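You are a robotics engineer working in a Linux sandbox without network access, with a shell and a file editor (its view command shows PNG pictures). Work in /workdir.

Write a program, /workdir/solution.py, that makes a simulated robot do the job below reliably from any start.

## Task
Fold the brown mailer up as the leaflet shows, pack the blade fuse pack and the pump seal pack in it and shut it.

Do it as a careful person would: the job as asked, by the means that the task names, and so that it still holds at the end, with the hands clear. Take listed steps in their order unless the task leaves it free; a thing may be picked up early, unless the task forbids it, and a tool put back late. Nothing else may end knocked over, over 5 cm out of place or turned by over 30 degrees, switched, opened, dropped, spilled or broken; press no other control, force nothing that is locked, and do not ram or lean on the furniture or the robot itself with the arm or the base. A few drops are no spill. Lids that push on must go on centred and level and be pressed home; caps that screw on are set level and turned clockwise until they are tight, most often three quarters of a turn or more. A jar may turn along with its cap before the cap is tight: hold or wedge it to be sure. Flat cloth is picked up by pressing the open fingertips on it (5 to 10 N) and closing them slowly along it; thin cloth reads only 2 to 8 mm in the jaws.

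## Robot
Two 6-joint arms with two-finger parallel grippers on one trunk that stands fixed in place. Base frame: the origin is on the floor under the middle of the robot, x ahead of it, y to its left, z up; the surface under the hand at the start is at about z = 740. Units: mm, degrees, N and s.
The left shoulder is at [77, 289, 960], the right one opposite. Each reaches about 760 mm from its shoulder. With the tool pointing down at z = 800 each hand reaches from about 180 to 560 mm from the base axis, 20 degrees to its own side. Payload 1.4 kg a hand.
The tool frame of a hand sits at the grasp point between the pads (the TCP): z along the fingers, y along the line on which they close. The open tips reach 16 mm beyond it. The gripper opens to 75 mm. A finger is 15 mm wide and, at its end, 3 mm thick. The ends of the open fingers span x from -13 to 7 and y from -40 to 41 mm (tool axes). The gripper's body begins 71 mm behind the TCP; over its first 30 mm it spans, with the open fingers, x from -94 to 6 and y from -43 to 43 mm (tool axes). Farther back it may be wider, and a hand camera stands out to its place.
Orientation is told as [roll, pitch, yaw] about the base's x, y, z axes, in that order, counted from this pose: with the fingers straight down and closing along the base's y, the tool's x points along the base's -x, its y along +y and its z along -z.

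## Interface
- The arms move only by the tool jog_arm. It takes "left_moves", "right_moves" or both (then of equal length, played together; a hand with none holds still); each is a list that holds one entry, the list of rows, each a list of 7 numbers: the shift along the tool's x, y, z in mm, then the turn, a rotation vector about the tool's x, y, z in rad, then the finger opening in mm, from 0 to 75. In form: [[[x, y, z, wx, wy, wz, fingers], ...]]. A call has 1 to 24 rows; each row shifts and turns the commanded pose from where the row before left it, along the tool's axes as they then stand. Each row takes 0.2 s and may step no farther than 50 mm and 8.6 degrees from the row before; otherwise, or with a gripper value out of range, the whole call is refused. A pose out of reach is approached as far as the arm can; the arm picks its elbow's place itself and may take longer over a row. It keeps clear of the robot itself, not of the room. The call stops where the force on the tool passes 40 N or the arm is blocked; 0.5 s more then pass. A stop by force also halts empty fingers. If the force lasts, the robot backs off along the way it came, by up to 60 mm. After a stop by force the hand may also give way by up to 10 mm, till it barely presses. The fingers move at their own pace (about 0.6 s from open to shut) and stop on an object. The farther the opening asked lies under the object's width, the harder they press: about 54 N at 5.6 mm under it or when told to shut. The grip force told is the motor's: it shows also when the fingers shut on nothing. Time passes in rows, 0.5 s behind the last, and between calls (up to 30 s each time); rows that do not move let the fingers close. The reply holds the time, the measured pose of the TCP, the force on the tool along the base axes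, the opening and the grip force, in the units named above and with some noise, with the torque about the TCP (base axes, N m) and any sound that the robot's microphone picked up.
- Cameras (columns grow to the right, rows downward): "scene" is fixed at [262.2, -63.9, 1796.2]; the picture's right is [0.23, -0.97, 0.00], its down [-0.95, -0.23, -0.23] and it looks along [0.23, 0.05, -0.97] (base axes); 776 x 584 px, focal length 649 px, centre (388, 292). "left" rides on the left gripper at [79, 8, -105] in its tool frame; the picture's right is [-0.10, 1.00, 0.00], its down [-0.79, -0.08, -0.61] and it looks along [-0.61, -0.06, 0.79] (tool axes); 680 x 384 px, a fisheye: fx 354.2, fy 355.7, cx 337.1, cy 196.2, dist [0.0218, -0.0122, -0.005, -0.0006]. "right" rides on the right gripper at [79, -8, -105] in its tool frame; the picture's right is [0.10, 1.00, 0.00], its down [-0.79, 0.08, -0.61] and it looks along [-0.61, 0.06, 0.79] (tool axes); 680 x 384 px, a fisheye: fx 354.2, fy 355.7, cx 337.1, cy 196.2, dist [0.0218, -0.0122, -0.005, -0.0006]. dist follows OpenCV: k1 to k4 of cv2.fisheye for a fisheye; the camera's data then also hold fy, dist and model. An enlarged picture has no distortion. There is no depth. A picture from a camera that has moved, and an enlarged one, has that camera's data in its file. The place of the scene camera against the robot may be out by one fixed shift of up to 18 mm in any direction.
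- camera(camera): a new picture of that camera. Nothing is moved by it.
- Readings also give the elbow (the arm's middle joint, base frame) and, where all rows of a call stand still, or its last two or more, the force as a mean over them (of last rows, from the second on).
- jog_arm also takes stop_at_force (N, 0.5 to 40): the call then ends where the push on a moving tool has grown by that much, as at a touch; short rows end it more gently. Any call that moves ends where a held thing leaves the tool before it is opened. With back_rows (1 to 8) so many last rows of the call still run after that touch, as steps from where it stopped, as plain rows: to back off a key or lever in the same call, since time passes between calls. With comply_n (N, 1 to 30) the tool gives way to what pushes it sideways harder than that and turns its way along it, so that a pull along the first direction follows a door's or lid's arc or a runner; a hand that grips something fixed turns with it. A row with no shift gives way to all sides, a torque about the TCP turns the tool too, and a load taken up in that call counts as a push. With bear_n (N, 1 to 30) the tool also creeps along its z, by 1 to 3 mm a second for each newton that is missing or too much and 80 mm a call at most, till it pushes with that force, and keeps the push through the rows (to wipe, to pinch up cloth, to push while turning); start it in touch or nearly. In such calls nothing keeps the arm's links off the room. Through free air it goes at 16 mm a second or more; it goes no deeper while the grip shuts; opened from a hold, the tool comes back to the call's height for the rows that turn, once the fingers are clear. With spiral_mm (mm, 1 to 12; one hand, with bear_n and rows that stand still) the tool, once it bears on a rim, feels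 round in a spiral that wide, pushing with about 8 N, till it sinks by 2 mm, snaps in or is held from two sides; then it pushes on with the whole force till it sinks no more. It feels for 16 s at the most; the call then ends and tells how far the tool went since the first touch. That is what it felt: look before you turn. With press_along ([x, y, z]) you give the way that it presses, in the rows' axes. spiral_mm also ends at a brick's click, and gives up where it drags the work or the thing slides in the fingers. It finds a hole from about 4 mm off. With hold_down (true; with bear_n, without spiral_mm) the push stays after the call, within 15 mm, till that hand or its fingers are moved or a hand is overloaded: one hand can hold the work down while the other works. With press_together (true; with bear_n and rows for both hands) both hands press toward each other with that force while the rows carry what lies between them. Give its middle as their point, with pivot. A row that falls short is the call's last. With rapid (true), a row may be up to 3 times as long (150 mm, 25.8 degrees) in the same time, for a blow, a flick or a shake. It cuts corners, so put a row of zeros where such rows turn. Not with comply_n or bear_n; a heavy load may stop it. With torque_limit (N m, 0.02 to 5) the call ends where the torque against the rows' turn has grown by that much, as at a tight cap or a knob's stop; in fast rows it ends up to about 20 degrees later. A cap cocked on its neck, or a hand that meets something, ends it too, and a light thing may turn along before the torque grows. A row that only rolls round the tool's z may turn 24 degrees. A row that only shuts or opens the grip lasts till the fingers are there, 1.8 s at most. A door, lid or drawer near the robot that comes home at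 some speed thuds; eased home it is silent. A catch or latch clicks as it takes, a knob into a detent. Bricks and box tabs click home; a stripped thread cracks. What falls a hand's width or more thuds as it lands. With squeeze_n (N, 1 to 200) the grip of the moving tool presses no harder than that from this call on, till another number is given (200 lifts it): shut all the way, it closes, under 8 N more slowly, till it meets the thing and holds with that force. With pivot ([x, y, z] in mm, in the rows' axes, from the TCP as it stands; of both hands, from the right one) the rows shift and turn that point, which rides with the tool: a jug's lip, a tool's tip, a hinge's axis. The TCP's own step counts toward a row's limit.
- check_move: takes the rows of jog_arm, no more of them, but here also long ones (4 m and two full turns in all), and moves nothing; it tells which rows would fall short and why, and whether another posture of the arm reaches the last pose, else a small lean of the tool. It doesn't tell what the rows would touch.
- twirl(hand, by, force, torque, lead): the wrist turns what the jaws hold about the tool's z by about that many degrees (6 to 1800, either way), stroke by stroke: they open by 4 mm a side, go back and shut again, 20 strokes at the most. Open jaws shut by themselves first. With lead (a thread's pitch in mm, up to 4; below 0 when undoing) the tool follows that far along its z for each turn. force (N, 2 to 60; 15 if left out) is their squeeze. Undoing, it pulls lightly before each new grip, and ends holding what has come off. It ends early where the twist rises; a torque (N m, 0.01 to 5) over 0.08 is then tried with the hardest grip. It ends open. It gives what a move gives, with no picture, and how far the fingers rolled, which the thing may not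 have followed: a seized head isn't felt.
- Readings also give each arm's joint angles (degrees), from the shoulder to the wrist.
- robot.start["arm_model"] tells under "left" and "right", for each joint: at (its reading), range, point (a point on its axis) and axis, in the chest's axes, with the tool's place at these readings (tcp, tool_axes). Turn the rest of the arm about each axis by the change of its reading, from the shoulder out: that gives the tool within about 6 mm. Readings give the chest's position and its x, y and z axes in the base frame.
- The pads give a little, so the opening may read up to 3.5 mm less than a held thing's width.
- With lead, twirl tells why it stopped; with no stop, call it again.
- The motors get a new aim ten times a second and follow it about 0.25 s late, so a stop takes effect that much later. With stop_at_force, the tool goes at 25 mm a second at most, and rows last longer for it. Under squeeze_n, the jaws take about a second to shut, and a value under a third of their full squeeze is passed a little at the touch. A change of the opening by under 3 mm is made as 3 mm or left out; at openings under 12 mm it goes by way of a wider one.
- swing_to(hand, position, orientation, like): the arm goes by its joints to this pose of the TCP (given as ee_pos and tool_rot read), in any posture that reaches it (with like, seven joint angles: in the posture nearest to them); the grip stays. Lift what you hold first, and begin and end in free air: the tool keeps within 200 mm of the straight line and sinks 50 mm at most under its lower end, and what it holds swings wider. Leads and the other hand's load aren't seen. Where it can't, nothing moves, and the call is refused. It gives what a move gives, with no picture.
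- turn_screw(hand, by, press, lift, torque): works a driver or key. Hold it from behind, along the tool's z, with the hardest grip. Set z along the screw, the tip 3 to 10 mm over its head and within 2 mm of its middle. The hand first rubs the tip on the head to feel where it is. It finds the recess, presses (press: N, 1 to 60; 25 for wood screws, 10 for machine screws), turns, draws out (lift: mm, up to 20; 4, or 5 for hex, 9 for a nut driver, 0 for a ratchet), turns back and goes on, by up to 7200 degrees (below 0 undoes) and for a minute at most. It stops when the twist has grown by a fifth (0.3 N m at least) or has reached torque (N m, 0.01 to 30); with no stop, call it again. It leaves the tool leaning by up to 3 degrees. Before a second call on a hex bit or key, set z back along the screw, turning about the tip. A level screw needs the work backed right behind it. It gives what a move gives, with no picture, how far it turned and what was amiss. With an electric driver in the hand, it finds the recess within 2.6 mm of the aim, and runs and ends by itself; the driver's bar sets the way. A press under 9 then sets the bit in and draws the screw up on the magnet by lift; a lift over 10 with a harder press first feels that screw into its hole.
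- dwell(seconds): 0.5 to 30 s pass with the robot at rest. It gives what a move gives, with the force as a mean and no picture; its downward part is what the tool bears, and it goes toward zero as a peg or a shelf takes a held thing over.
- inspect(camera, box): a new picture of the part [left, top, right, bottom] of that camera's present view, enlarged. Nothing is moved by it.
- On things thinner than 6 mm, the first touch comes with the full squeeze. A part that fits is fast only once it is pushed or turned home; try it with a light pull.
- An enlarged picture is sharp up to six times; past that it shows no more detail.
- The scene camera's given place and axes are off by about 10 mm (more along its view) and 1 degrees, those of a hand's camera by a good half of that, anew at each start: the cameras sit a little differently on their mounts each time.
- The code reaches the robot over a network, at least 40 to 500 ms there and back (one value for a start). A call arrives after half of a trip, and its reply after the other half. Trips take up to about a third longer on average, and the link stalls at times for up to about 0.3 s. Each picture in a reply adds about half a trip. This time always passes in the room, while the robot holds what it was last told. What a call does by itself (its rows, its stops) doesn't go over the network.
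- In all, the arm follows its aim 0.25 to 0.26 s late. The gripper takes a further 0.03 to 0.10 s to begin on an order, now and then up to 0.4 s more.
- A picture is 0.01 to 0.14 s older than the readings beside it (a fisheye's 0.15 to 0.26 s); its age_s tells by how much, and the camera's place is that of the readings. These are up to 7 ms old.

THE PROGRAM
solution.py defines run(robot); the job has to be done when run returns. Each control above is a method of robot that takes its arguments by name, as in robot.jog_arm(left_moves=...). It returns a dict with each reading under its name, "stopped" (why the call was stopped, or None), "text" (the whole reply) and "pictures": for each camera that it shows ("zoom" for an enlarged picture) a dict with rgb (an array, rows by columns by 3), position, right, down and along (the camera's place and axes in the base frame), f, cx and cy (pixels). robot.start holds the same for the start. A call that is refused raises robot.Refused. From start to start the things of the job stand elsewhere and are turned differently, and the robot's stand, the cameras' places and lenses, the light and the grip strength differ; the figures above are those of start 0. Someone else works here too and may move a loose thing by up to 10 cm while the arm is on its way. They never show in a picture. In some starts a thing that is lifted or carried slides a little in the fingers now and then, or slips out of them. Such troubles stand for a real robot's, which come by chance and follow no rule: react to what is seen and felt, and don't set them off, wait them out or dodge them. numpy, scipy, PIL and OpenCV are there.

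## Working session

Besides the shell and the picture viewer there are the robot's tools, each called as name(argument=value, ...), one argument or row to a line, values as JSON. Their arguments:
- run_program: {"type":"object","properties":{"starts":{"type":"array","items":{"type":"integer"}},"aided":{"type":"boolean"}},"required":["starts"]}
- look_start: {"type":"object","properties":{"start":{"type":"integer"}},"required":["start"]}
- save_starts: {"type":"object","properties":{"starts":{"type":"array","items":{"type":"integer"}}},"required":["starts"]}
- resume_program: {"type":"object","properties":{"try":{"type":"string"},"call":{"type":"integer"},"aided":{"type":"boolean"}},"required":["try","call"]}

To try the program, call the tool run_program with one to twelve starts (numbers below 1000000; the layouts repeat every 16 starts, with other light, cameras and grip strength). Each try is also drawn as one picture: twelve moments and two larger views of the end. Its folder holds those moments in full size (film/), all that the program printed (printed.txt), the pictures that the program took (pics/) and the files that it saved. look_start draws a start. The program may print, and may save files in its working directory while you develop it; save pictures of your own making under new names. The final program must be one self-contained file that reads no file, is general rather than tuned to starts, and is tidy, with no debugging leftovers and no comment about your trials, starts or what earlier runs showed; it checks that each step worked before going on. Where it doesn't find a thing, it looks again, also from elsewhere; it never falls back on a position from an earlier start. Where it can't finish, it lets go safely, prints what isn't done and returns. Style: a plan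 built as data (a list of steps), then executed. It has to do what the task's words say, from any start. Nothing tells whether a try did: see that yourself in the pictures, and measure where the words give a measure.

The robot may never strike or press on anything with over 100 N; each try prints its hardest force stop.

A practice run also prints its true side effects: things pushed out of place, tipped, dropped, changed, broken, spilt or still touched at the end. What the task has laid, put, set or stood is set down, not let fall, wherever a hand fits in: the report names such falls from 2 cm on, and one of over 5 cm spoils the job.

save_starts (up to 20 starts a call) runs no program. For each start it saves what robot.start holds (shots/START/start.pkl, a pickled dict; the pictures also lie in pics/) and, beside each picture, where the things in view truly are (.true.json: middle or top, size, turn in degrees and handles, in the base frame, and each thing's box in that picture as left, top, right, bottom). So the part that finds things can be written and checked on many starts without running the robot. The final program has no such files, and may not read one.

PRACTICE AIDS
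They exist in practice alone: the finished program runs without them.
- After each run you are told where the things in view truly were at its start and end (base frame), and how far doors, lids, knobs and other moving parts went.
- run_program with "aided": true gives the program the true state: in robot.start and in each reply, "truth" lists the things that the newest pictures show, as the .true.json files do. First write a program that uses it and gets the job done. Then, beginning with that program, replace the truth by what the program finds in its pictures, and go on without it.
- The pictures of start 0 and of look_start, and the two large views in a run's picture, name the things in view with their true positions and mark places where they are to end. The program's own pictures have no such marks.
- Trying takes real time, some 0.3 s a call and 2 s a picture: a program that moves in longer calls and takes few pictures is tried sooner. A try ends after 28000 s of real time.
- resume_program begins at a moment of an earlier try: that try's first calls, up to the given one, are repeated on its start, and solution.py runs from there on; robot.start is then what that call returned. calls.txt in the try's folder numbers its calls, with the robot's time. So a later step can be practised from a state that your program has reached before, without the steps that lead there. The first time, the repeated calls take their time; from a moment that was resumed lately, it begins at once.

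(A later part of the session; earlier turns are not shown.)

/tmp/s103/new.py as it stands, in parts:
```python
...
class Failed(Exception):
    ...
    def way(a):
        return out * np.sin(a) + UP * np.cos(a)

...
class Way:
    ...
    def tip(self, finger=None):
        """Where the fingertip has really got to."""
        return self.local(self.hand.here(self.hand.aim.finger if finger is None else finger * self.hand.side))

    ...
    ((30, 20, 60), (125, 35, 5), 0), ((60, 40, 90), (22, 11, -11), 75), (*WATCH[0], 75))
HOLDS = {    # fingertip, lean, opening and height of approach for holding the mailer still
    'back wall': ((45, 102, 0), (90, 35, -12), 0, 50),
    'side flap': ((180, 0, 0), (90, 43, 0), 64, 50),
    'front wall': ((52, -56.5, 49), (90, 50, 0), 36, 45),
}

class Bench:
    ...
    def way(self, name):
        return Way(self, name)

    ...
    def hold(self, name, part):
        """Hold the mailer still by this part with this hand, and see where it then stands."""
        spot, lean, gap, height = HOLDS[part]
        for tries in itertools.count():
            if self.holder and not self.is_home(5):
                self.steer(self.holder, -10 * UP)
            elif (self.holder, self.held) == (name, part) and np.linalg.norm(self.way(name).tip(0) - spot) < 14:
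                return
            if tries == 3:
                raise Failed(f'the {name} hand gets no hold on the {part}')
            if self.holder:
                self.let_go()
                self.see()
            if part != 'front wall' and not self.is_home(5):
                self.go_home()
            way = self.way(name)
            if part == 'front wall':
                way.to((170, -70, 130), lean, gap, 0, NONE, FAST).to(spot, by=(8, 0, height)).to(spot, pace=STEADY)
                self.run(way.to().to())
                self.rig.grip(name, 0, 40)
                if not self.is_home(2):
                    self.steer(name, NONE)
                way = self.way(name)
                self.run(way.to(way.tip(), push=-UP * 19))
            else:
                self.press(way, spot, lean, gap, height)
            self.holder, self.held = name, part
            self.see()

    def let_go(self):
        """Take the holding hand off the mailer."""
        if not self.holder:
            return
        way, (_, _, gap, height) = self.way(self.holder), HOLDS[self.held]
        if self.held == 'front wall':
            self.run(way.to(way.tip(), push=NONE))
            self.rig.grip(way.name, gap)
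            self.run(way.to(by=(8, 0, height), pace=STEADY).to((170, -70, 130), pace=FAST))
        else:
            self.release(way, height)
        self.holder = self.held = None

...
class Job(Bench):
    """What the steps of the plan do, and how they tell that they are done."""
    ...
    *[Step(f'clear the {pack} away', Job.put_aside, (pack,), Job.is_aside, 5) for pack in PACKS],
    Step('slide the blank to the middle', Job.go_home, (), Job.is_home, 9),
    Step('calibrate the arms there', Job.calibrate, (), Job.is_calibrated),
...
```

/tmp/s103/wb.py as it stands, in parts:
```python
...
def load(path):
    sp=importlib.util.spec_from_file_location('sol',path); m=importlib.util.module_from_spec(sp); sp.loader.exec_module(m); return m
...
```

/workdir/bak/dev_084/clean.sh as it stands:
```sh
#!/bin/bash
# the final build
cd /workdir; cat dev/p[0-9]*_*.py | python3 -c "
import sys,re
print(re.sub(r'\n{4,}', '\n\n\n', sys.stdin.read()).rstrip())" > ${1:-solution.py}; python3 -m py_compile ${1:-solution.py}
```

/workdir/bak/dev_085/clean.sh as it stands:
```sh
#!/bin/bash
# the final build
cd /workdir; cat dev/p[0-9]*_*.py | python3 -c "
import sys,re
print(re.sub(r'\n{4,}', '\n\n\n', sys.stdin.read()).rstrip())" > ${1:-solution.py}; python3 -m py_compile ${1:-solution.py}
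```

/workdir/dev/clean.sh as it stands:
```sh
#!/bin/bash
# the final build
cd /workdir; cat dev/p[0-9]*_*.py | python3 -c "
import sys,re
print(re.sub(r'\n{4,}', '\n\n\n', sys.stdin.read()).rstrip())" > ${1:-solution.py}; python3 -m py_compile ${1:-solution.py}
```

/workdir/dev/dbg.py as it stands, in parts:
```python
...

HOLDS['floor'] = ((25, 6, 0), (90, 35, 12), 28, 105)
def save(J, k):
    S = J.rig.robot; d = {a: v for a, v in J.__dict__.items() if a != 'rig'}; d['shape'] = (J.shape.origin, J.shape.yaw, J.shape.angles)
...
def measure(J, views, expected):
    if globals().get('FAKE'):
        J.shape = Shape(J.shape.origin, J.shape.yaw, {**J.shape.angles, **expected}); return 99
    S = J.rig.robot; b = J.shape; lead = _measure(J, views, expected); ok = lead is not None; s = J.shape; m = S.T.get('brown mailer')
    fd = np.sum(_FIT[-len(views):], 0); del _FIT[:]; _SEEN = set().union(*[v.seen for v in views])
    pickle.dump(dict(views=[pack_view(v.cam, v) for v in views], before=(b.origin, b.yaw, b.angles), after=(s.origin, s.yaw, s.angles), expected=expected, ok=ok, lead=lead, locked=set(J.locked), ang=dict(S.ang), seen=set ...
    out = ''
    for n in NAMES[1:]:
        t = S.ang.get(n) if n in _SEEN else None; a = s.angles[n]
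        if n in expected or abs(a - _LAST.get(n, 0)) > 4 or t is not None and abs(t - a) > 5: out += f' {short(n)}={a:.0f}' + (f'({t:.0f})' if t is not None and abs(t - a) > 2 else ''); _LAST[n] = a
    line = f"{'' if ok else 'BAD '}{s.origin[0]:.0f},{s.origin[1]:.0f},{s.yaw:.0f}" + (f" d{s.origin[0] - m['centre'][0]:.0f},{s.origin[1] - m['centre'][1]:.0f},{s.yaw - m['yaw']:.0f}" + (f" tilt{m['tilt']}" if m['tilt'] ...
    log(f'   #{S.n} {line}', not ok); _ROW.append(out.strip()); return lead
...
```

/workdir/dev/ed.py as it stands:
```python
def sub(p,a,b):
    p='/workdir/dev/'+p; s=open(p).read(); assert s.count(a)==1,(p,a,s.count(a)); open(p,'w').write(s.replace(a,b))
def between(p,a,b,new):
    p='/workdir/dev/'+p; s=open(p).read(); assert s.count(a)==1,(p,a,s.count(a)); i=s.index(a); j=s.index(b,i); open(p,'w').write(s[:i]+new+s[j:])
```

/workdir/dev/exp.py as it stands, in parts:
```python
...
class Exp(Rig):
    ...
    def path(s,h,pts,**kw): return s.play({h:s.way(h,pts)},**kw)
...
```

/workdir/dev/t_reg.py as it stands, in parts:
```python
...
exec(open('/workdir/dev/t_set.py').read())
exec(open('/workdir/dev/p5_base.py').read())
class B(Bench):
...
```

```bash
cd /workdir; tail -32 runs/091_start313/log.txt | cut -c1-220; cat runs/091_start313/printed.txt
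```

```text
      .280 fold_ear r[66 -39 15] e[-1 -3 -1] p[0.2 -1.4 1.7] g0 |  | 361 -12 -94
      .282 fold_ear r[184 -10 92] e[1 17 5] p[0 0 0] g0 | eFR=95 | 361 -12 -94
      .283 see r[231 -24 227] e[-0 -1 -6] p[0 0 0] g0 |  | 361 -12 -94
   #285 364,-1,-93 d3,11,1 q285/300 v2 L11 F=78 eFR=90(95)
11 straighten the front wall call 285 t=556
      .286 straighten r[64 -90 39] e[4 -5 -6] p[0 0 0] g0 |  | 361 -12 -94
      .287 straighten r[58 -70 47] e[-2 3 -3] p[-0  0.4 0.1] g0 | F=81 | 361 -12 -94
      .288 straighten r[58 -62 48] e[-2 1 -3] p[0.2 1.1 0.3] g0 | F=88 | 361 -12 -94
      .289 straighten r[58 -57 48] e[-2 0 -4] p[0.4 1 0.5] g0 | F=92 | 361 -12 -94
      .290 straighten r[51 -69 115] e[-9 8 6] p[0 0 0] g0 | F=85 | 361 -12 -94
      .291 see r[231 -26 234] e[0 -2 1] p[0 0 0] g0 |  | 361 -12 -94
   #293 365,-1,-93 d4,11,1 q235/249 v2 F=86
14 fold the left back ear in call 293 t=569
      .294 release l[180  1 62] e[0 7 6] p[-0 0 0] g64 |  | 361 -11 -94
      .295 see l[227 -45 239] e[-1 -0 6] p[-0 0 0] g64 |  | 361 -11 -94
   #298 364,-2,-92 d3,9,2 q478/499 v3
      .299 press r[175 -1  7] e[-5 -1 7] p[0 0 0] g64 |  | 364 -8 -93
      .300 press r[167 -4 11] e[-7 -4 6] p[0  0 -22] g64 |  | 364 -8 -93
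   #302 368,-0,-92 d4,8,1 q241/250 v2
      .303 release r[168 -3 63] e[-1 7 2] p[0 0 0] g64 |  | 364 -8 -93
      .304 see r[231 -28 234] e[-0 -1 1] p[0 0 0] g64 |  | 364 -8 -93
   #307 367,2,-92 d3,10,1 q437/452 v3
      .308 press r[176 -1  7] e[-4 -1 7] p[0 0 0] g64 |  | 367 -4 -93
      .309 press r[168 -4 11] e[-8 -3 6] p[0  0 -22] g64 |  | 367 -4 -93
   #311 371,4,-91 d4,8,2 q244/251 v2
      .312 release r[169 -2 62] e[-1 8 1] p[0 0 0] g64 |  | 367 -4 -93
      .313 see r[230 -31 234] e[-0 -1 1] p[0 0 0] g64 |  | 367 -4 -93
   #316 371,5,-91 d4,9,2 q438/452 v3
      .317 press r[176 -1  7] e[-4 -1 7] p[0 0 0] g64 | B=81 | 370 -1 -92
      .318 press r[173 -4 10] e[-2 -3 6] p[0  0 -22] g64 |  | 370 -1 -92
   #320 374,8,-91 d4,9,1 q243/246 v2 eBR=93(89)
FAILED 14 fold the left back ear in call 320 | ['', '', '', 'eBR=93(89)']
Stopped: the right hand gets no hold on the side flap.
FAILED 14 fold the left back ear in call 320 | ['', '', '', 'eBR=93(89)']
steps 0 1 2 3 3 3 3 4 6 7 8 10 9 12 11 14  t=605
```

```bash
cd /workdir; grep -v '^      \.\|!!' runs/091_start346/log.txt | sed -n '/^18 /,/^25 /p' | cut -c1-200; echo; grep -v '^      \.\|!!' runs/091_start323/log.txt | sed -n '1,/^6 /p' | cut -c1-200
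```

```text
18 lift the right side call 317 t=644
   #322 368,4,-92 d-6,-1,-0 q431/435 v3 oL=-4
   #327 367,4,-92 d-7,-2,0 q318/320 v2 F=88
   #347 367,5,-92 d-7,-1,0 q332/339 v2 L64 tL=5(-0) iL=5(0) oR=21
19 roll the right side wall in call 347 t=695
  >>#367 stopped in row 6 (right hand): the held thing left the tool; the commanded pose is now the measured one
  >>#383 heard: click, click
   #390 377,29,-95 d-6,-2,-0 q387/398 v3 L20 B=87 oR=88 tR=76(78) iR=101
20 lock the right side wall call 390 t=759
   #397 377,30,-95 d-6,-1,0 q390/396 v3 oR=90 tR=90(86) iR=90(93)
22 lift the left side call 397 t=773
   #404 368,-3,-90 d-7,-1,-0 q214/215 v2
   #424 368,-9,-91 d-6,-2,0 q217/220 v2 L73 oL=18
23 roll the left side wall in call 424 t=821
  >>#444 stopped in row 7 (left hand): the held thing left the tool; the commanded pose is now the measured one
  >>#452 heard: click, click
   #459 370,-23,-88 d-5,-1,1 q265/277 v3 L5 oL=88 tL=77(86) iL=101(94)
24 lock the left side wall call 459 t=869
   #466 369,-23,-89 d-6,-1,0 q313/323 v3 eBL=90 oL=90 tL=90 iL=90
25 pack the blade fuse pack call 469 t=883

0 find the blank call 0 t=0
   cal [8, 8] 0.59
   #42 467,-25,-118 d-0,-1,0 q651/681 v3
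3 slide the blank to the middle call 47 t=80
   #57 377,4,-111 d0,-1,-0 q679/707 v3
3 slide the blank to the middle call 57 t=105
   #67 380,4,-98 d0,-1,0 q687/710 v3
3 slide the blank to the middle call 67 t=124
   #77 378,2,-96 d-0,-1,0 q685/708 v3
3 slide the blank to the middle call 77 t=142
   #87 377,1,-95 d0,-1,0 q694/714 v3
3 slide the blank to the middle call 87 t=160
   #97 374,0,-93 d0,-1,-0 q690/708 v3
3 slide the blank to the middle call 97 t=178
   #107 374,0,-93 d-0,-1,-0 q690/713 v3
3 slide the blank to the middle call 107 t=197
   #117 371,-0,-91 d0,-1,-0 q687/710 v3
4 calibrate the arms there call 117 t=216
   cal [9, 9] 0.59
   #163 370,-1,-91 d-1,-2,-0 q699/716 v3
6 lift the front and back walls call 163 t=303
```

```bash
cd /workdir; python3 - <<'EOF'
import sys; sys.path.insert(0,'dev')
from ed import *
sub('p5_base.py',"""HOLDS = {    # fingertip, lean, opening and height of approach for holding the mailer still
    'back wall': ((45, 102, 0), (90, 35, -12), 0, 50),
    'side flap': ((180, 0, 0), (90, 43, 0), 64, 50),
    'front wall': ((52, -56.5, 49), (90, 50, 0), 36, 45),
}""","""HOLDS = {    # fingertip, how far off it may be, lean, opening and height of approach for holding the mailer still
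    'back wall': ((45, 102, 0), 18, (90, 35, -12), 0, 50),
    'side flap': ((180, 0, 0), 23, (90, 43, 0), 64, 50),
    'front wall': ((52, -56.5, 49), 14, (90, 50, 0), 36, 45),
}""")
sub('p5_base.py',"spot, lean, gap, height = HOLDS[part]","spot, slack, lean, gap, height = HOLDS[part]")
sub('p5_base.py',"np.linalg.norm(self.way(name).tip(0) - spot) < 14:","np.linalg.norm(self.way(name).tip(0) - spot) < slack:")
sub('p5_base.py',"way, (_, _, gap, height) = self.way(self.holder), HOLDS[self.held]","way, (*_, gap, height) = self.way(self.holder), HOLDS[self.held]")
sub('dbg.py',"HOLDS['floor'] = ((25, 6, 0), (90, 35, 12), 28, 105)\n","")
sub('p6_steps.py',"Job.go_home, (), Job.is_home, 9),","Job.go_home, (), Job.is_home, 12),")
import pickle,glob
for r in ('091_start346','091_start300'):
    d=pickle.load(open(sorted(glob.glob(f'runs/{r}/see_*.pkl'))[-1],'rb'))
    for k,v in d['T'].items():
        if 'right' in k or k=='brown mailer' or 'pack' in k: print(k,{a:b for a,b in v.items() if a not in('name','box')})
    print()
EOF
dev/clean.sh /tmp/s103/new.py; awk 'length>120' /tmp/s103/new.py; grep -h ' press [lr]' runs/08[47]*/log.txt runs/091*/log.txt | grep -- '-22' | sed 's/.*press \([lr]\)\[\([^]]*\)\].*/\1 \2/' | awk '{ if ($2>120) {d=sqrt(($2-180)^2+$3^2+$4^2); t="flap"} else {d=sqrt(($2-45)^2+($3-102)^2+$4^2); t="back"}; printf "%s %d\n", t, d}' | sort -k1,1 -k2,2n | uniq -c | paste - - - - - -
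```

```text
brown mailer {'centre': [388.0, 2.0, 741.0], 'size': [196.0, 113.0, 3.0], 'yaw': -91.0, 'tilt': 0, 'foot_top_z': [740.0, 743.0]}
blade fuse pack {'centre': [391.0, 37.0, 752.0], 'size': [80.0, 48.0, 18.0], 'yaw': 179.0, 'tilt': 0, 'foot_top_z': [743.0, 761.0]}
pump seal pack {'centre': [394.0, -33.0, 752.0], 'size': [70.0, 52.0, 19.0], 'yaw': -1.0, 'tilt': 0, 'foot_top_z': [743.0, 762.0]}
brown mailer right inner wall {'centre': [387.0, -90.0, 774.0], 'handles': [[387.0, -89.0, 751.0]], 'moves': 'turns', 'axis': [-1.0, 0.02, 0.0], 'pivot': [387.0, -90.0, 805.0], 'now': 93.5, 'shut_open': [90.0, 0.0]}
brown mailer right wall top {'centre': [386.0, -94.0, 805.0], 'moves': 'turns', 'axis': [-1.0, 0.02, 0.0], 'pivot': [386.0, -97.0, 805.0], 'now': 85.8, 'shut_open': [90.0, 0.0]}
brown mailer right outer wall {'centre': [386.0, -97.0, 773.0], 'moves': 'turns', 'axis': [-1.0, 0.02, 0.0], 'pivot': [386.0, -97.0, 741.0], 'now': 89.6, 'shut_open': [90.0, 0.0]}
brown mailer right back ear {'centre': [417.0, -94.0, 771.0], 'handles': [[398.0, -94.0, 767.0]], 'moves': 'turns', 'axis': [0.02, 0.0, -1.0], 'pivot': [442.0, -95.0, 774.0], 'now': 89.5, 'shut_open': [90.0, 0.0]}
brown mailer right front ear {'centre': [346.0, -95.0, 772.0], 'handles': [[366.0, -95.0, 768.0]], 'moves': 'turns', 'axis': [0.0, 0.0, 1.0], 'pivot': [321.0, -96.0, 774.0], 'now': 89.5, 'shut_open': [90.0, 0.0]}
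brown mailer right lid wing {'centre': [388.0, -84.0, 779.0], 'handles': [[377.0, -82.0, 756.0]], 'moves': 'turns', 'axis': [1.0, -0.02, 0.04], 'pivot': [389.0, -86.0, 802.0], 'now': 93.8, 'shut_open': [90.0, 0.0]}

brown mailer {'centre': [365.0, -13.0, 741.0], 'size': [196.0, 113.0, 3.0], 'yaw': -90.0, 'tilt': 0, 'foot_top_z': [740.0, 743.0]}
blade fuse pack {'centre': [369.0, 22.0, 752.0], 'size': [80.0, 48.0, 18.0], 'yaw': 0.0, 'tilt': 0, 'foot_top_z': [743.0, 761.0]}
pump seal pack {'centre': [372.0, -47.0, 752.0], 'size': [70.0, 52.0, 19.0], 'yaw': 0.0, 'tilt': 0, 'foot_top_z': [743.0, 762.0]}
brown mailer right front ear {'centre': [336.0, -86.0, 773.0], 'handles': [[355.0, -86.0, 770.0]], 'moves': 'turns', 'axis': [-0.04, 0.0, 1.0], 'pivot': [311.0, -86.0, 774.0], 'now': 89.5, 'shut_open': [90.0, 0.0]}
brown mailer right outer wall {'centre': [365.0, -112.0, 773.0], 'moves': 'turns', 'axis': [-1.0, 0.0, 0.0], 'pivot': [365.0, -111.0, 741.0], 'now': 89.6, 'shut_open': [90.0, 0.0]}
brown mailer right wall top {'centre': [365.0, -108.0, 805.0], 'moves': 'turns', 'axis': [-1.0, 0.0, 0.0], 'pivot': [365.0, -112.0, 804.0], 'now': 88.3, 'shut_open': [90.0, 0.0]}
brown mailer right inner wall {'centre': [365.0, -104.0, 774.0], 'handles': [[365.0, -104.0, 750.0]], 'moves': 'turns', 'axis': [-1.0, 0.0, 0.0], 'pivot': [365.0, -105.0, 805.0], 'now': 91.1, 'shut_open': [90.0, 0.0]}
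brown mailer right back ear {'centre': [403.0, -103.0, 772.0], 'handles': [[383.0, -104.0, 768.0]], 'moves': 'turns', 'axis': [-0.01, 0.0, -1.0], 'pivot': [428.0, -102.0, 774.0], 'now': 89.5, 'shut_open': [90.0, 0.0]}
brown mailer right lid wing {'centre': [366.0, -98.0, 779.0], 'handles': [[355.0, -96.0, 756.0]], 'moves': 'turns', 'axis': [1.0, 0.0, 0.04], 'pivot': [367.0, -100.0, 802.0], 'now': 94.5, 'shut_open': [90.0, 0.0]}

      1 back 1	      2 back 2	      1 back 3	      3 back 4	      3 back 5	      5 back 6
      8 back 7	      5 back 8	      1 back 9	      5 back 10	      1 back 11	      2 flap 3
      1 flap 4	      2 flap 5	      7 flap 6	     16 flap 7	     13 flap 8	     16 flap 9
      9 flap 10	      2 flap 11	      3 flap 12	      1 flap 15	      1 flap 16	      1 flap 17
```

```bash
cd /workdir; cat dev/p1_geom.py dev/p2_arm.py
```

```text
"""Fold a flat mailer into a box, pack two small packs in it and shut it, with two soft arms.

Work is planned in the mailer's frame: u along the box to the right, v toward the lid, w up, from the
middle of its floor. Moves are written for the right hand and mirrored for the left one.
"""
import itertools
import re
from contextlib import contextmanager
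from typing import Callable, NamedTuple

import cv2
import numpy as np
from scipy.optimize import least_squares
from scipy.spatial.transform import Rotation

TABLE = 740.0
UP = np.array([0.0, 0.0, 1.0])
SIDE = {'left': -1, 'right': 1}
OTHER = {'left': 'right', 'right': 'left'}


class Failed(Exception):
    """A step did not work."""


# ---------------------------------------------------------------- geometry

def vec(*parts):
    return np.array(parts, float)


def unit(v):
    return np.asarray(v, float) / np.linalg.norm(v)


def rot(v):
    return Rotation.from_rotvec(v).as_matrix()


def rotvec(R):
    return Rotation.from_matrix(R).as_rotvec()


def rotz(degrees):
    return rot(UP * np.radians(degrees))


def cos(degrees):
    return np.cos(np.radians(degrees))


def sin(degrees):
    return np.sin(np.radians(degrees))


def attitude(side, roll, out=0.0, forward=0.0, over=0.0):
    """Tool axes in the mailer's frame. The tool points down; at roll 0 it closes along u with its camera
    toward the robot, at roll 90 along v with its camera outward. It then leans outward and toward the robot,
    and last is turned over toward the robot about u."""
    down = np.array([[0.0, -1, 0], [-1, 0, 0], [0, 0, -1]])
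    R = rot(np.radians([over, 0, 0])) @ rot(np.radians([forward, out, 0])) @ rotz(roll) @ down
    return np.diag([side, 1, 1]) @ R @ np.diag([1, side, 1])


# ---------------------------------------------------------------- the arms

LIMITS = np.array([[-148, 173], [-88, 118], [2, 175], [-88, 88], [2, 178], [-118, 118]], float)
UPPER_ARM, FOREARM, WRIST_LINK, ELBOW_BEND = 264.0, 252.2, 74.0, np.radians(13.75)
WRIST = vec(-44, 0, -166)
STIFFNESS = np.radians([80, 80, 80, 10, 10, 10])    # N m per degree
FRICTION = vec(0.33, 1.25, 0.85, 0.9, 0.65, 0.6)    # degrees by which a moving joint trails its command
DROOP = vec(0, -0.08, -0.2, 0.05, 0, 0)
SAG = vec(0, 0.06, 0.1, 0.25, 0.3, 0)               # degrees per N m that the readings do not show
SLACK = vec(0.2, 0.04, 0, 0.02, 0.08, 0.07)
ROW_TIME = 0.2
CHEST = 170, 875                                    # the robot's chest fills what is behind this x and under this z
HULL = np.array([(0, 0, 16)] + [(x, y, z) for x, half, z in (
    (6, 60, -50), (-94, 45, -60), (100, 22, -98), (100, 22, -125), (-44, 35, -170)) for y in (-half, half)], float)


def forward_kinematics(side, q):
    """TCP, tool axes, and each joint's axis and a point on it."""
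    q1, q2, q3, q4, q5, q6 = np.radians(q)
    out = vec(np.cos(q1), side * np.sin(q1), 0)
    across = vec(-out[1], out[0], 0)

    def way(a):
        return out * np.sin(a) + UP * np.cos(a)

    foot = vec(60, -300 * side, 960)
    shoulder = foot + 20 * out
    elbow = shoulder + UPPER_ARM * way(q2)
    knuckle = elbow + FOREARM * way(q2 + q3 - ELBOW_BEND)
    link, normal = way(q2 + q3 + q4), way(q2 + q3 + q4 - np.pi / 2)
    wrist = knuckle + WRIST_LINK * link
    z = link * np.sin(q5) + side * across * np.cos(q5)
    x = -normal * np.cos(q6) - side * np.cross(z, normal) * np.sin(q6)
    R = np.c_[x, np.cross(z, x), z]
    axes = np.array([side * UP, across, across, across, -side * normal, side * z])
    return wrist - R @ WRIST, R, axes, np.array([foot, shoulder, elbow, knuckle, wrist, wrist])


def inverse_kinematics(side, p, R):
    """Joint angles, and their least margin to a limit in degrees (below zero: out of reach)."""
    v = p + R @ WRIST - vec(60, -300 * side, 960)
    out = unit([v[0], v[1], 0])
    z = R[:, 2]
    a = np.arctan2(z @ out, z[2]) % (2 * np.pi)
    link, normal = out * np.sin(a) + UP * np.cos(a), UP * np.sin(a) - out * np.cos(a)
    q5 = np.arctan2(z @ link, side * z @ np.cross(UP, out))
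    q6 = np.arctan2(-side * R[:, 0] @ np.cross(z, normal), -R[:, 0] @ normal)
    w = v - 20 * out - WRIST_LINK * link
    reach = np.hypot(w @ out, w[2])
    bend = np.arccos(np.clip((reach ** 2 - UPPER_ARM ** 2 - FOREARM ** 2) / (2 * UPPER_ARM * FOREARM), -1, 1))
    q2 = np.arctan2(w @ out, w[2]) % (2 * np.pi)
    q2 -= np.arctan2(FOREARM * np.sin(bend), UPPER_ARM + FOREARM * np.cos(bend))
    q3 = bend + ELBOW_BEND
    q = np.degrees([side * np.arctan2(v[1], v[0]), q2, q3, a - q2 - q3, q5, q6])
    return q, min((q - LIMITS[:, 0]).min(), (LIMITS[:, 1] - q).min(), (505 - reach) / 2)


def levers(side, q, point):
    """Joint torques in N m for each newton along the base's axes at a point of the tool."""
    p, R, axes, origins = forward_kinematics(side, q)
    return np.cross(axes, (p + R @ point - origins) / 1000)


def weight_torques(side, q):
    p, R, axes, at = forward_kinematics(side, q)
    masses = ((1.2, (at[1] + at[2]) / 2, 2), (1.0, (at[2] + at[3]) / 2, 3), (0.45, at[3], 3), (0.4, at[4], 4),
              (0.75, p + R @ vec(-44, 0, -90), 6))
    torques = np.zeros(6)
    for mass, centre, joints in masses:
        torques[:joints] -= 9.81 * mass * np.cross(axes, (centre - at) / 1000)[:joints, 2]
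    return torques


def arm_balls(shoulder, elbow, knuckle, wrist):
    """Rows of centre and radius of balls that cover the arm, with its cranked forearm and its wrist's motor."""
    across = unit(np.cross(UP, knuckle - shoulder))
    crank = knuckle + rot(ELBOW_BEND * across) @ (elbow - knuckle) * np.cos(ELBOW_BEND)
    motor = np.cross(unit(wrist - knuckle), across)
    links = ((shoulder, elbow, 50), (elbow, crank, 58), (crank, (2 * crank + knuckle) / 3, 58), (crank, knuckle, 48),
             (knuckle, wrist, 52), (wrist, wrist + 64 * motor, 46))
    return [(*point, radius) for a, b, radius in links
            for point in np.linspace(a, b, int(np.linalg.norm(b - a) / 35) + 2)]


class Aim:
    """Where a fingertip is to be in the base frame, and the force it is to exert there.
    finger: -1 or 1 for the tip on that side of the tool's y, 0 for the middle between the tips."""

    def __init__(self, tip, R, gap, finger=0, push=(0, 0, 0), pace=150.0):
        self.tip, self.R, self.gap, self.finger, self.pace = np.array(tip, float), R, gap, finger, pace
        self.push = np.array(push, float)

    @property
    def point(self):
        return vec(1, self.finger * self.gap / 2, 16)

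    @property
    def tcp(self):
        return self.tip - self.R @ self.point

    def margin(self, side):
        """How freely the arm takes this pose: below zero it meets a joint's limit or the robot's chest."""
        hull = self.tcp + HULL @ self.R.T
        clear = np.maximum(hull[:, 0] - CHEST[0], hull[:, 2] - CHEST[1]).min()
        q, slack = inverse_kinematics(side, self.tcp, self.R)
        return min(slack, q[4] - 12, clear / 3)

    def by_finger(self, finger):
        shift = self.R[:, 1] * (finger - self.finger) * self.gap / 2
        return Aim(self.tip + shift, self.R, self.gap, finger, self.push, self.pace)

    def rows_to(self, goal):
        start = self.by_finger(goal.finger)
        step = goal.pace * ROW_TIME
        turn = np.linalg.norm(rotvec(start.R.T @ goal.R))
        load = np.linalg.norm((goal.push - start.push) * vec(1, 1, 0.3))
        return int(np.ceil(max(1, np.linalg.norm(goal.tip - start.tip) / step, turn / min(0.13, step / 70), load / 1.2,
                               abs(goal.gap - start.gap) / 20 * abs(goal.finger))))

    def toward(self, goal, rows):
        start = self.by_finger(goal.finger)
        turn = rotvec(start.R.T @ goal.R)
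        for t in np.arange(1, rows + 1) / rows:
            yield Aim(start.tip + t * (goal.tip - start.tip), start.R @ rot(t * turn),
                      start.gap + t * (goal.gap - start.gap), goal.finger,
                      start.push + t * (goal.push - start.push), goal.pace)


class Hand:
    """One arm, with what is known of the difference between its readings and its true pose."""

    def __init__(self, name, reply):
        self.name, self.side = name, SIDE[name]
        self.offset, self.sag, self.slack, self.heading = np.zeros(6), SAG, SLACK, np.zeros(6)
        self.read(reply)
        self.opening = float(min(75, self.width))
        self.command, self.aim = self.reading, Aim(*self.reading, self.opening)
        self.aim = self.here()
        place, axes = camera_pose(reply['pictures'][name])
        p, R = self.reading
        self.lens = self.mount = R.T @ (place - p), rot(rotvec(R.T @ axes))

    def read(self, reply):
        R = Rotation.from_euler('xyz', reply[self.name + '_tool_rot'], degrees=True).as_matrix()
        self.reading = np.array(reply[self.name + '_ee_pos'], float), R @ np.diag([-1.0, 1, -1])
        self.q = inverse_kinematics(self.side, *self.reading)[0]
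        self.width = reply[self.name + '_finger_gap']

    def flex(self, q, heading, load=0.0):
        return self.offset + self.sag * (weight_torques(self.side, q) - load) - self.slack * heading

    def joints(self):
        return self.q + self.flex(self.q, self.heading, levers(self.side, self.q, self.aim.point) @ self.aim.push)

    def pose(self):
        return forward_kinematics(self.side, self.joints())[:2]

    def here(self, finger=0):
        p, R = self.pose()
        return Aim(p + R @ vec(1, 0, 16), R, self.opening).by_finger(finger)

    def camera(self):
        p, R = self.pose()
        return p + R @ self.lens[0], R @ self.lens[1]

    def balls(self, whole=True):
        """Rows of centre and radius of balls that cover the gripper; if whole, also its camera and the arm."""
        parts = [(x, y, -80, 34) for x in (-70, -20) for y in (-45, 0, 45)]
        for z, thick, back in ((11, 3, -9), (0, 5, -20), (-13, 9, -32), (-28, 16, -46), (-46, 26, -80)):
            parts += [(x, side * (self.width + thick) / 2, z, thick / 2 + 8) for side in (-1, 1)
                      for x in np.linspace(2, back + 4, 4)]
        if whole:
            parts += [(87, 0, -115, 30), (55, 0, -120, 18), (25, 0, -120, 18), (-44, 0, -125, 48), (0, 0, -190, 55)]
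        parts, (p, R) = np.array(parts, float), self.pose()
        parts[:, :3] = p + parts[:, :3] @ R.T
        return np.r_[parts, arm_balls(*forward_kinematics(self.side, self.joints())[3][1:5])] if whole else parts

    def eased(self, aim):
        """The aim, leaned about its fingertip as little as keeps the joints' commands off their limits."""
        def leaned(turn):
            return Aim(aim.tip, rot(turn) @ aim.R, aim.gap, aim.finger, aim.push, aim.pace)

        def excess(trial):
            q, margin = inverse_kinematics(self.side, trial.tcp, trial.R)
            q = q - self.offset + levers(self.side, q, trial.point) @ trial.push / STIFFNESS
            return 2.5 - min(margin, (q - LIMITS[:, 0]).min(), (LIMITS[:, 1] - q).min())

        for _ in range(4):
            over = excess(aim)
            if over < 0.1:
                break
            slope = np.array([over - excess(leaned(0.01 * axis)) for axis in np.eye(3)]) / 0.01 + 1e-6
            aim = leaned(unit(slope) * min(0.1, over / np.linalg.norm(slope)))
        return aim

    def commands(self, aims):
        """For each aim the pose to command: ahead of it by the joints' friction and by their give under its push."""
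        before = inverse_kinematics(self.side, self.aim.tcp, self.aim.R)[0]
        load = levers(self.side, before, self.aim.point) @ self.aim.push
        heading, opening = self.heading, self.opening
        for k, aim in enumerate(map(self.eased, aims)):
            q = inverse_kinematics(self.side, aim.tcp, aim.R)[0]
            torque = levers(self.side, q, aim.point) @ aim.push
            travel = q - (before if k else self.joints())
            heading = np.where(np.abs(torque - load) > 0.03, np.sign(torque - load), heading)
            heading = np.where(np.abs(travel) > (0.015 if k else 0.12), np.sign(travel), heading)
            before, load = q, torque
            q = q - self.flex(q, heading, torque) + DROOP + FRICTION * heading + torque / STIFFNESS
            final = aims[-1].gap
            if abs(aim.gap - opening) >= 3 and (aim.gap == final or abs(aim.gap - final) >= 3):
                opening = float(aim.gap)
            yield forward_kinematics(self.side, q)[:2], aim, heading, opening


def jog_rows(start, goal, opening, count):
    (p0, R0), (p1, R1) = start, goal
    shift, turn = R0.T @ (p1 - p0) / count, rotvec(R0.T @ R1) / count
    return [[*map(float, rot(-k * turn) @ shift), *map(float, turn), opening] for k in range(count)]


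def jog_count(start, goal):
    (p0, R0), (p1, R1) = start, goal
    return int(np.ceil(max(np.linalg.norm(p1 - p0) / 48, np.linalg.norm(rotvec(R0.T @ R1)) / 0.145, 1)))


class Rig:
    """Both arms and the cameras."""

    def __init__(self, robot):
        self.robot = robot
        self.hands = {name: Hand(name, robot.start) for name in SIDE}
        self.clicks = 0

    def take(self, reply):
        for hand in self.hands.values():
            hand.read(reply)
        self.clicks += reply['text'].count('click')
        return reply

    def move(self, paths, carrying=False, **options):
        """Lead each hand through its list of aims, both in step. False if the robot stopped on the way."""
        aims = {name: [self.hands[name].aim] for name in paths}
        for k in range(max(map(len, paths.values()))):
            goals = {name: path[min(k, len(path) - 1)] for name, path in paths.items()}
            rows = max(aims[name][-1].rows_to(goal) for name, goal in goals.items())
            for name, goal in goals.items():
                aims[name] += aims[name][-1].toward(goal, rows)
        steps = list(zip(*[self.hands[name].commands(aims[name][1:]) for name in paths]))
        hands = [self.hands[name] for name in paths]
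        while steps:
            rows, sent = {hand.name: [] for hand in hands}, []
            while steps:
                count = max(jog_count(hand.command, step[0]) for hand, step in zip(hands, steps[0]))
                if len(sent) + count > 24:
                    break
                sent += [steps[0]] * count
                for hand, step in zip(hands, steps.pop(0)):
                    rows[hand.name] += jog_rows(hand.command, step[0], step[3], count)
                    hand.command, hand.aim, hand.heading, hand.opening = step
            reply = self.jog(rows, **options)
            slipped = re.search(r'row (\d+).*held thing left', reply['text'])
            if slipped and not carrying:
                steps = sent[int(slipped.group(1)) - 1:] + steps
            elif reply['stopped'] or 'out of reach' in reply['text']:
                return False
        return True

    def jog(self, rows, **options):
        reply = self.take(self.robot.jog_arm(**{name + '_moves': [part] for name, part in rows.items()}, **options))
        for hand in self.hands.values():
            if reply['stopped'] or 'out of reach' in reply['text'] and hand.name in rows:
                self.restart(hand, reply, resume=hand.name not in rows)
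        return reply

    def restart(self, hand, reply, resume):
        """Make the commanded pose known again after a move that was cut short; resume: push on as before."""
        hand.command = hand.reading
        try:
            self.take(self.robot.swing_to(hand=hand.name, position=reply[hand.name + '_ee_pos'],
                                          orientation=reply[hand.name + '_tool_rot'],
                                          like=reply[hand.name + '_joint angles']))
        except self.robot.Refused:
            pass
        aim, hand.aim = hand.aim, hand.here()
        if resume and aim.push.any():
            self.move({hand.name: [aim]})

    def grip(self, name, opening, squeeze=200):
        """Move the fingers alone; the width at which they come to rest."""
        hand = self.hands[name]
        hand.aim = hand.aim.by_finger(0)
        hand.opening = hand.aim.gap = float(opening)
        for _ in range(3):
            before = hand.width
            self.jog({name: [[0.0] * 6 + [hand.opening]] * 2}, squeeze_n=squeeze)
            if abs(hand.width - before) < 1 or abs(hand.width - opening) < 3.5:
                break
        return hand.width

    def wait(self, seconds):
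        self.take(self.robot.dwell(seconds=seconds))

    def picture(self, camera, box=None):
        if box:
            return self.robot.inspect(camera=camera, box=box)['pictures']['zoom']
        return self.robot.camera(camera=camera)['pictures'][camera]
```

```bash
cd /workdir; cat dev/p4_vision.py; python3 -m pyflakes /tmp/s103/new.py 2>&1 | head
```

```text
# ---------------------------------------------------------------- seeing the flat blank

def flat_rim():
    """Points on the outline of the flat blank, and the outward direction at each."""
    outlines = [np.float32(panel[3]) for panel in PANELS.values()]
    points, normals = [], []
    for outline in outlines:
        for a, b in zip(outline, np.roll(outline, -1, 0)):
            length = np.linalg.norm(b - a)
            out, count = vec(b[1] - a[1], a[0] - b[0]) / length, int(np.ceil(length / 5))
            for t in (np.arange(count) + 0.5) / count if length > 4 else ():
                p = a + (b - a) * t
                if all(cv2.pointPolygonTest(other, tuple(map(float, p + out * d)), False) < 0
                       for other in outlines for d in (2, 5, 9)):
                    points.append([*p, CARD])
                    normals.append([*out, 0])
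    return np.array(points), np.array(normals)


RIM, RIM_OUT = flat_rim()


def fit_flat(view, guess):
    """The camera's place and axes in the frame of the flat blank, fitted to its outline; None if that does not fit."""
    origin, M = guess.origin, rotz(guess.yaw)
    picture, clear = view.picture, view.clear(origin + RIM @ M.T)
    place, axes = M.T @ (view.place - origin), M.T @ view.axes
    image = cv2.GaussianBlur(picture['rgb'].astype('f'), (0, 0), 0.7)
    brown, light = image[..., 0] - image[..., 2], image.mean(2)
    for reach in (45, 30, 18, 10, 6, 4, 3):
        seen = project(picture, (RIM - place) @ axes)
        along = project(picture, (RIM + np.cross(UP, RIM_OUT) - place) @ axes) - seen
        out = np.c_[-along[:, 1], along[:, 0]] / np.linalg.norm(along, axis=1, keepdims=True)
        steps = np.arange(-reach - 5, reach + 5.1, 0.5)
        x, y = np.moveaxis((seen[:, None] + steps[:, None] * out[:, None]).astype('f'), -1, 0)
        colour, lit = cv2.remap(brown, x, y, 1, borderValue=np.nan), cv2.remap(light, x, y, 1) > 70
        drop = np.nan_to_num((colour[:, 8:-12] - colour[:, 12:-8]) * lit[:, 20:] * lit[:, :-20])
        steps = steps[10:-10]
        best = np.argmax(drop * (1 - 0.3 * np.abs(steps) / reach), 1)
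        found = np.flatnonzero(clear & (drop[np.arange(len(best)), best] > 10) & (best > 0) & (best < len(steps) - 1))
        if len(found) < 30:
            return None
        a, b, c = (drop[found, best[found] + k] for k in (-1, 0, 1))
        shift = steps[best[found]] + 0.25 * np.clip((a - c) / (a - 2 * b + c - 1e-6), -1, 1)
        edge = seen[found] + out[found] * shift[:, None]

        def misfit(z):
            moved = project(picture, (RIM[found] - place - z[:3]) @ rot(z[3:] / 150) @ axes)
            return np.r_[((moved - edge) * out[found]).sum(1), z * 0.01 * reach]

        fit = least_squares(misfit, np.zeros(6), loss='cauchy', f_scale=reach / 5)
        place, axes = place + fit.x[:3], rot(fit.x[3:] / 150) @ axes
    errors = np.abs(fit.fun[:-6])
    return (place, axes) if np.median(errors) < 0.45 and (errors < 1).sum() > 70 else None


def finger_tips(images, count):
    """Pixels of the fingertips: the tops of what is dark in all of these pictures."""
    left, top, zoom = 170, 90, 4
    light = np.max([image.mean(2) for image in images], 0)[top:230, left:520].astype('f')
    light = cv2.resize(cv2.GaussianBlur(light, (0, 0), 0.6), None, fx=zoom, fy=zoom, interpolation=cv2.INTER_CUBIC)
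    level = cv2.threshold(np.clip(light, 0, 255).astype(np.uint8), 0, 255, cv2.THRESH_OTSU)[0]
    _, labels, stats, _ = cv2.connectedComponentsWithStats((light < level).astype(np.uint8))
    tips = []
    for label in 1 + np.argsort(-stats[1:, 4])[:count]:
        y, x = np.nonzero(labels == label)
        end = (y >= y.min() + zoom) & (y <= y.min() + 3 * zoom)
        tips.append([(x[end].mean() + 0.5) / zoom - 0.5 + left, (y.min() + 0.5) / zoom - 0.5 + top])
    return np.array(sorted(tips))


def calibrate(hands, views, tips, guess):
    """Fit each arm's joint errors and camera mount, and the blank's pose, to views of the blank.
    views: for each hand a list of (joint angles, heading, camera place and axes in the blank's frame)."""
    corners = np.array([[6.5, -39, 16], [6.5, 39, 16], [6.5, 0, 16]])
    spread = np.r_[1, 1.5, 1.5, 2.5, 2, 3, [8] * 3, [0.5] * 3, 0.08, 0.12, 0.3, 0.5, 0.08]
    usual = np.array([np.r_[np.zeros(6), hand.mount[0], np.zeros(3), SAG[1:5], SLACK[0]] for hand in hands])
    tip = vec(1, 0, 16)

    def adopt(z):
        for hand, x in zip(hands, z[3:].reshape(len(hands), -1)):
            hand.offset, hand.lens = x[:6], (x[6:9], rot(np.radians(x[9:12])) @ hand.mount[1])
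            hand.sag, hand.slack = np.r_[0, x[12:16], 0], np.r_[x[16], SLACK[1:]]

    def misfit(z):
        adopt(z)
        M, errors = rotz(z[2]), []
        for hand in hands:
            for q, heading, place, axes in views[hand.name]:
                p, R = forward_kinematics(hand.side, q + hand.flex(q, heading))[:2]
                seen = M @ axes @ hand.lens[1].T
                errors += [p + R @ tip - vec(*z[:2], TABLE) - M @ place - seen @ (tip - hand.lens[0]),
                           3 * np.degrees(rotvec(R @ seen.T))]
        for hand in hands:
            picture, pixels = tips[hand.name]
            errors.append(2 * (project(picture, (corners - hand.lens[0]) @ hand.lens[1]) - pixels).ravel())
        return np.concatenate(errors + [(0.5 * (z[3:].reshape(usual.shape) - usual) / spread).ravel()])

    fit = least_squares(misfit, np.r_[guess.origin[:2], guess.yaw, usual.ravel()], loss='soft_l1', f_scale=1.5)
    adopt(fit.x)
    for hand in hands:
        hand.aim = hand.here()
    error = np.sqrt(np.mean(fit.fun[:6 * sum(map(len, views.values()))] ** 2))
    return vec(*fit.x[:2], TABLE), fit.x[2], error
python3.13: No module named pyflakes
```

```bash
cd /workdir; dev/clean.sh; awk 'length>120' solution.py; grep -n 'print(\|open(\|pickle\|truth' solution.py; cp solution.py bak/clean_092.py; rm -rf bak/dev_092; cp -r dev bak/dev_092; wc -l solution.py
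```

```text
1834:        print(f'Stopped: {trouble}.')
1843:        print('Not done: ' + '; '.join(step.what for step in undone) + '.')
1845:        print('The mailer is folded, packed and shut.')
1845 solution.py
```

run_program(
  starts=[112,113,114,115,117,119,121,122,124,125,126,127],
)

```text
start 112: the program ran to its end; ended at 1265 s after 668 calls; force stops 0; side effects: none; picture: runs/092_start112/film.png
truly, at the start (base frame, mm): brown mailer middle [402.0, -40.0, 741.0], turned -125.0 degrees; blade fuse pack middle [432.0, 349.0, 749.0], turned -57.0 degrees; brown mailer inside top [405.0, -42.0, 743.0], turned -125.0 degrees; pump seal pack middle [456.0, -374.0, 749.0], turned -93.0 degrees; brown mailer right outer wall middle [327.0, -146.0, 741.0], turned to -0.0 degrees (shut 90.0, open 0.0); brown mailer right back ear middle [403.0, -188.0, 741.0], turned to 0.0 degrees (shut 90.0, open 0.0); brown mailer right wall top middle [307.0, -174.0, 741.0], turned to 0.0 degrees (shut 90.0, open 0.0); brown mailer front wall middle [330.0, 11.0, 741.0], turned to 0.0 degrees (shut 90.0, open 0.0); brown mailer right inner wall middle [287.0, -202.0, 741.0], turned to 0.0 degrees (shut 90.0, open 0.0); brown mailer left front ear middle [400.0, 108.0, 741.0], turned to -0.0 degrees (shut 90.0, open 0.0); brown mailer right front ear middle [262.0, -88.0, 741.0], turned to -0.0 degrees (shut 90.0, open 0.0); brown mailer back wall middle [474.0, -90.0, 741.0], turned to -0.0 degrees (shut 90.0, open 0.0); brown mailer right lid wing middle [481.0, -231.0, 741.0], turned to 0.0 degrees (shut 90.0, open 0.0); brown mailer left outer wall middle [476.0, 67.0, 741.0], turned to -0.0 degrees (shut 90.0, open 0.0); brown mailer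 left wall top middle [497.0, 95.0, 741.0], turned to 0.0 degrees (shut 90.0, open 0.0); brown mailer lid middle [544.0, -140.0, 741.0], turned to -0.0 degrees (shut 90.0, open 0.0)
truly, at the end (base frame, mm): brown mailer middle [357.0, 11.0, 741.0], turned -93.0 degrees; brown mailer right wall top middle [352.0, -84.0, 805.0], turned to 88.1 degrees (shut 90.0, open 0.0); brown mailer left wall top middle [361.0, 106.0, 805.0], turned to 88.3 degrees (shut 90.0, open 0.0); brown mailer left front ear middle [329.0, 107.0, 772.0], turned to 89.5 degrees (shut 90.0, open 0.0); brown mailer right outer wall middle [352.0, -87.0, 773.0], turned to 89.6 degrees (shut 90.0, open 0.0); brown mailer right front ear middle [320.0, -83.0, 772.0], turned to 89.5 degrees (shut 90.0, open 0.0); brown mailer left outer wall middle [361.0, 109.0, 773.0], turned to 89.6 degrees (shut 90.0, open 0.0); brown mailer right inner wall middle [352.0, -80.0, 774.0], turned to 91.2 degrees (shut 90.0, open 0.0); brown mailer right lid wing middle [354.0, -75.0, 779.0], turned to 93.7 degrees (shut 90.0, open 0.0); brown mailer left inner wall middle [361.0, 102.0, 774.0], turned to 91.0 degrees (shut 90.0, open 0.0); brown mailer left lid wing middle [362.0, 97.0, 779.0], turned to 93.0 degrees (shut 90.0, open 0.0)
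truly, parts that move: brown mailer right outer wall turns from 90 (shut) to 0 (open) degrees: -0 at the start, -0 to 90.5 on the way, 89.6 at the end; brown mailer right back ear turns from 90 (shut) to 0 (open) degrees: 0 at the start, -7.9 to 152.8 on the way, 89.5 at the end; brown mailer right wall top turns from 90 (shut) to 0 (open) degrees: 0 at the start, -0.3 to 88.9 on the way, 88.1 at the end; brown mailer front wall turns from 90 (shut) to 0 (open) degrees: 0 at the start, 0 to 141.5 on the way, 89.2 at the end; brown mailer right inner wall turns from 90 (shut) to 0 (open) degrees: 0 at the start, 0 to 112.3 on the way, 91.2 at the end; brown mailer left front ear turns from 90 (shut) to 0 (open) degrees: -0 at the start, -10.5 to 151.9 on the way, 89.5 at the end; brown mailer right front ear turns from 90 (shut) to 0 (open) degrees: -0 at the start, -10.5 to 153.8 on the way, 89.5 at the end; brown mailer back wall turns from 90 (shut) to 0 (open) degrees: -0 at the start, -0 to 98.2 on the way, 91.2 at the end
The mailer is folded, packed and shut.

start 113: the program ran to its end; ended at 1249 s after 642 calls; force stops 0; side effects: none; picture: runs/092_start113/film.png
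truly, at the start (base frame, mm): brown mailer middle [437.0, -188.0, 741.0], turned -92.0 degrees; blade fuse pack middle [407.0, 262.0, 749.0], turned 86.0 degrees; brown mailer inside top [441.0, -188.0, 743.0], turned -92.0 degrees; pump seal pack middle [399.0, -504.0, 749.0], turned -74.0 degrees; brown mailer right front ear middle [346.0, -304.0, 741.0], turned to -0.0 degrees (shut 90.0, open 0.0); brown mailer right outer wall middle [432.0, -318.0, 741.0], turned to -0.0 degrees (shut 90.0, open 0.0); brown mailer right wall top middle [430.0, -353.0, 741.0], turned to 0.0 degrees (shut 90.0, open 0.0); brown mailer right inner wall middle [429.0, -387.0, 741.0], turned to 0.0 degrees (shut 90.0, open 0.0); brown mailer front wall middle [350.0, -184.0, 741.0], turned to 0.0 degrees (shut 90.0, open 0.0); brown mailer right back ear middle [519.0, -311.0, 741.0], turned to 0.0 degrees (shut 90.0, open 0.0); brown mailer back wall middle [525.0, -192.0, 741.0], turned to -0.0 degrees (shut 90.0, open 0.0); brown mailer right lid wing middle [607.0, -305.0, 741.0], turned to 0.0 degrees (shut 90.0, open 0.0); brown mailer left front ear middle [356.0, -64.0, 741.0], turned to -0.0 degrees (shut 90.0, open 0.0); brown mailer left outer wall middle [443.0, -58.0, 741.0], turned to -0.0 degrees (shut 90.0, open 0.0); brown mailer lid middle [612.0, -195.0, 741.0], turned to -0.0 degrees (shut 90.0, open 0.0); brown mailer left back ear middle [529.0, -72.0, 741.0], turned to 0.0 degrees (shut 90.0, open 0.0)
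truly, at the end (base frame, mm): brown mailer middle [382.0, -3.0, 741.0], turned -91.0 degrees; brown mailer left wall top middle [383.0, 93.0, 804.0], turned to 91.1 degrees (shut 90.0, open 0.0); brown mailer right wall top middle [380.0, -98.0, 805.0], turned to 88.0 degrees (shut 90.0, open 0.0); brown mailer left front ear middle [351.0, 93.0, 772.0], turned to 89.5 degrees (shut 90.0, open 0.0); brown mailer left outer wall middle [383.0, 96.0, 773.0], turned to 89.6 degrees (shut 90.0, open 0.0); brown mailer right front ear middle [349.0, -97.0, 772.0], turned to 89.5 degrees (shut 90.0, open 0.0); brown mailer right outer wall middle [380.0, -101.0, 773.0], turned to 89.6 degrees (shut 90.0, open 0.0); brown mailer left inner wall middle [383.0, 89.0, 773.0], turned to 88.3 degrees (shut 90.0, open 0.0); brown mailer left lid wing middle [384.0, 83.0, 779.0], turned to 94.6 degrees (shut 90.0, open 0.0); brown mailer right inner wall middle [380.0, -94.0, 774.0], turned to 91.3 degrees (shut 90.0, open 0.0); brown mailer right lid wing middle [381.0, -88.0, 779.0], turned to 93.7 degrees (shut 90.0, open 0.0)
truly, parts that move: brown mailer right front ear turns from 90 (shut) to 0 (open) degrees: -0 at the start, -11.9 to 154.6 on the way, 89.5 at the end; brown mailer right outer wall turns from 90 (shut) to 0 (open) degrees: -0 at the start, -0 to 90.5 on the way, 89.6 at the end; brown mailer right wall top turns from 90 (shut) to 0 (open) degrees: 0 at the start, -0.3 to 88.2 on the way, 88 at the end; brown mailer right inner wall turns from 90 (shut) to 0 (open) degrees: 0 at the start, 0 to 116 on the way, 91.3 at the end; brown mailer front wall turns from 90 (shut) to 0 (open) degrees: 0 at the start, 0 to 142.1 on the way, 89.2 at the end; brown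 mailer right back ear turns from 90 (shut) to 0 (open) degrees: 0 at the start, -7.7 to 145.7 on the way, 89.5 at the end; brown mailer back wall turns from 90 (shut) to 0 (open) degrees: -0 at the start, -0 to 98.6 on the way, 91.2 at the end; brown mailer right lid wing turns from 90 (shut) to 0 (open) degrees: 0 at the start, 0 to 156.6 on the way, 93.7 at the end
The mailer is folded, packed and shut.

start 114: the program ran to its end; ended at 1233 s after 635 calls; force stops 0; side effects: none; picture: runs/092_start114/film.png
truly, at the start (base frame, mm): brown mailer middle [451.0, -157.0, 741.0], turned -89.0 degrees; blade fuse pack middle [485.0, 198.0, 749.0], turned -86.0 degrees; brown mailer inside top [455.0, -157.0, 743.0], turned -89.0 degrees; pump seal pack middle [463.0, -492.0, 749.0], turned -89.0 degrees; brown mailer right inner wall middle [457.0, -356.0, 741.0], turned to 0.0 degrees (shut 90.0, open 0.0); brown mailer right front ear middle [368.0, -279.0, 741.0], turned to -0.0 degrees (shut 90.0, open 0.0); brown mailer right wall top middle [456.0, -322.0, 741.0], turned to 0.0 degrees (shut 90.0, open 0.0); brown mailer left inner wall middle [446.0, 42.0, 741.0], turned to 0.0 degrees (shut 90.0, open 0.0); brown mailer right outer wall middle [455.0, -287.0, 741.0], turned to -0.0 degrees (shut 90.0, open 0.0)
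truly, at the end (base frame, mm): brown mailer middle [377.0, -1.0, 741.0], turned -91.0 degrees; brown mailer left wall top middle [378.0, 94.0, 805.0], turned to 88.3 degrees (shut 90.0, open 0.0); brown mailer right wall top middle [375.0, -96.0, 805.0], turned to 89.0 degrees (shut 90.0, open 0.0); brown mailer left outer wall middle [379.0, 98.0, 773.0], turned to 89.6 degrees (shut 90.0, open 0.0); brown mailer right front ear middle [343.0, -95.0, 772.0], turned to 89.5 degrees (shut 90.0, open 0.0); brown mailer left inner wall middle [378.0, 91.0, 774.0], turned to 91.1 degrees (shut 90.0, open 0.0); brown mailer right outer wall middle [375.0, -99.0, 773.0], turned to 89.6 degrees (shut 90.0, open 0.0); brown mailer left lid wing middle [379.0, 85.0, 779.0], turned to 93.1 degrees (shut 90.0, open 0.0); brown mailer right inner wall middle [375.0, -92.0, 774.0], turned to 90.3 degrees (shut 90.0, open 0.0); brown mailer right lid wing middle [376.0, -86.0, 779.0], turned to 93.9 degrees (shut 90.0, open 0.0)
truly, parts that move: brown mailer right inner wall turns from 90 (shut) to 0 (open) degrees: 0 at the start, 0 to 109.3 on the way, 90.3 at the end; brown mailer right front ear turns from 90 (shut) to 0 (open) degrees: -0 at the start, -12.4 to 151.2 on the way, 89.5 at the end; brown mailer right wall top turns from 90 (shut) to 0 (open) degrees: 0 at the start, -0.3 to 90.3 on the way, 89 at the end; brown mailer left inner wall turns from 90 (shut) to 0 (open) degrees: 0 at the start, 0 to 112.2 on the way, 91.1 at the end; brown mailer right outer wall turns from 90 (shut) to 0 (open) degrees: -0 at the start, -0 to 90.5 on the way, 89.6 at the end; brown mailer front wall turns from 90 (shut) to 0 (open) degrees: 0 at the start, -1.2 to 142.3 on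 the way, 89.2 at the end; brown mailer right back ear turns from 90 (shut) to 0 (open) degrees: 0 at the start, -7.8 to 149.7 on the way, 89.5 at the end; brown mailer back wall turns from 90 (shut) to 0 (open) degrees: -0 at the start, -0 to 98.9 on the way, 91.2 at the end
The mailer is folded, packed and shut.

start 115: the program ran to its end; ended at 1224 s after 656 calls; force stops 0; side effects: none; picture: runs/092_start115/film.png
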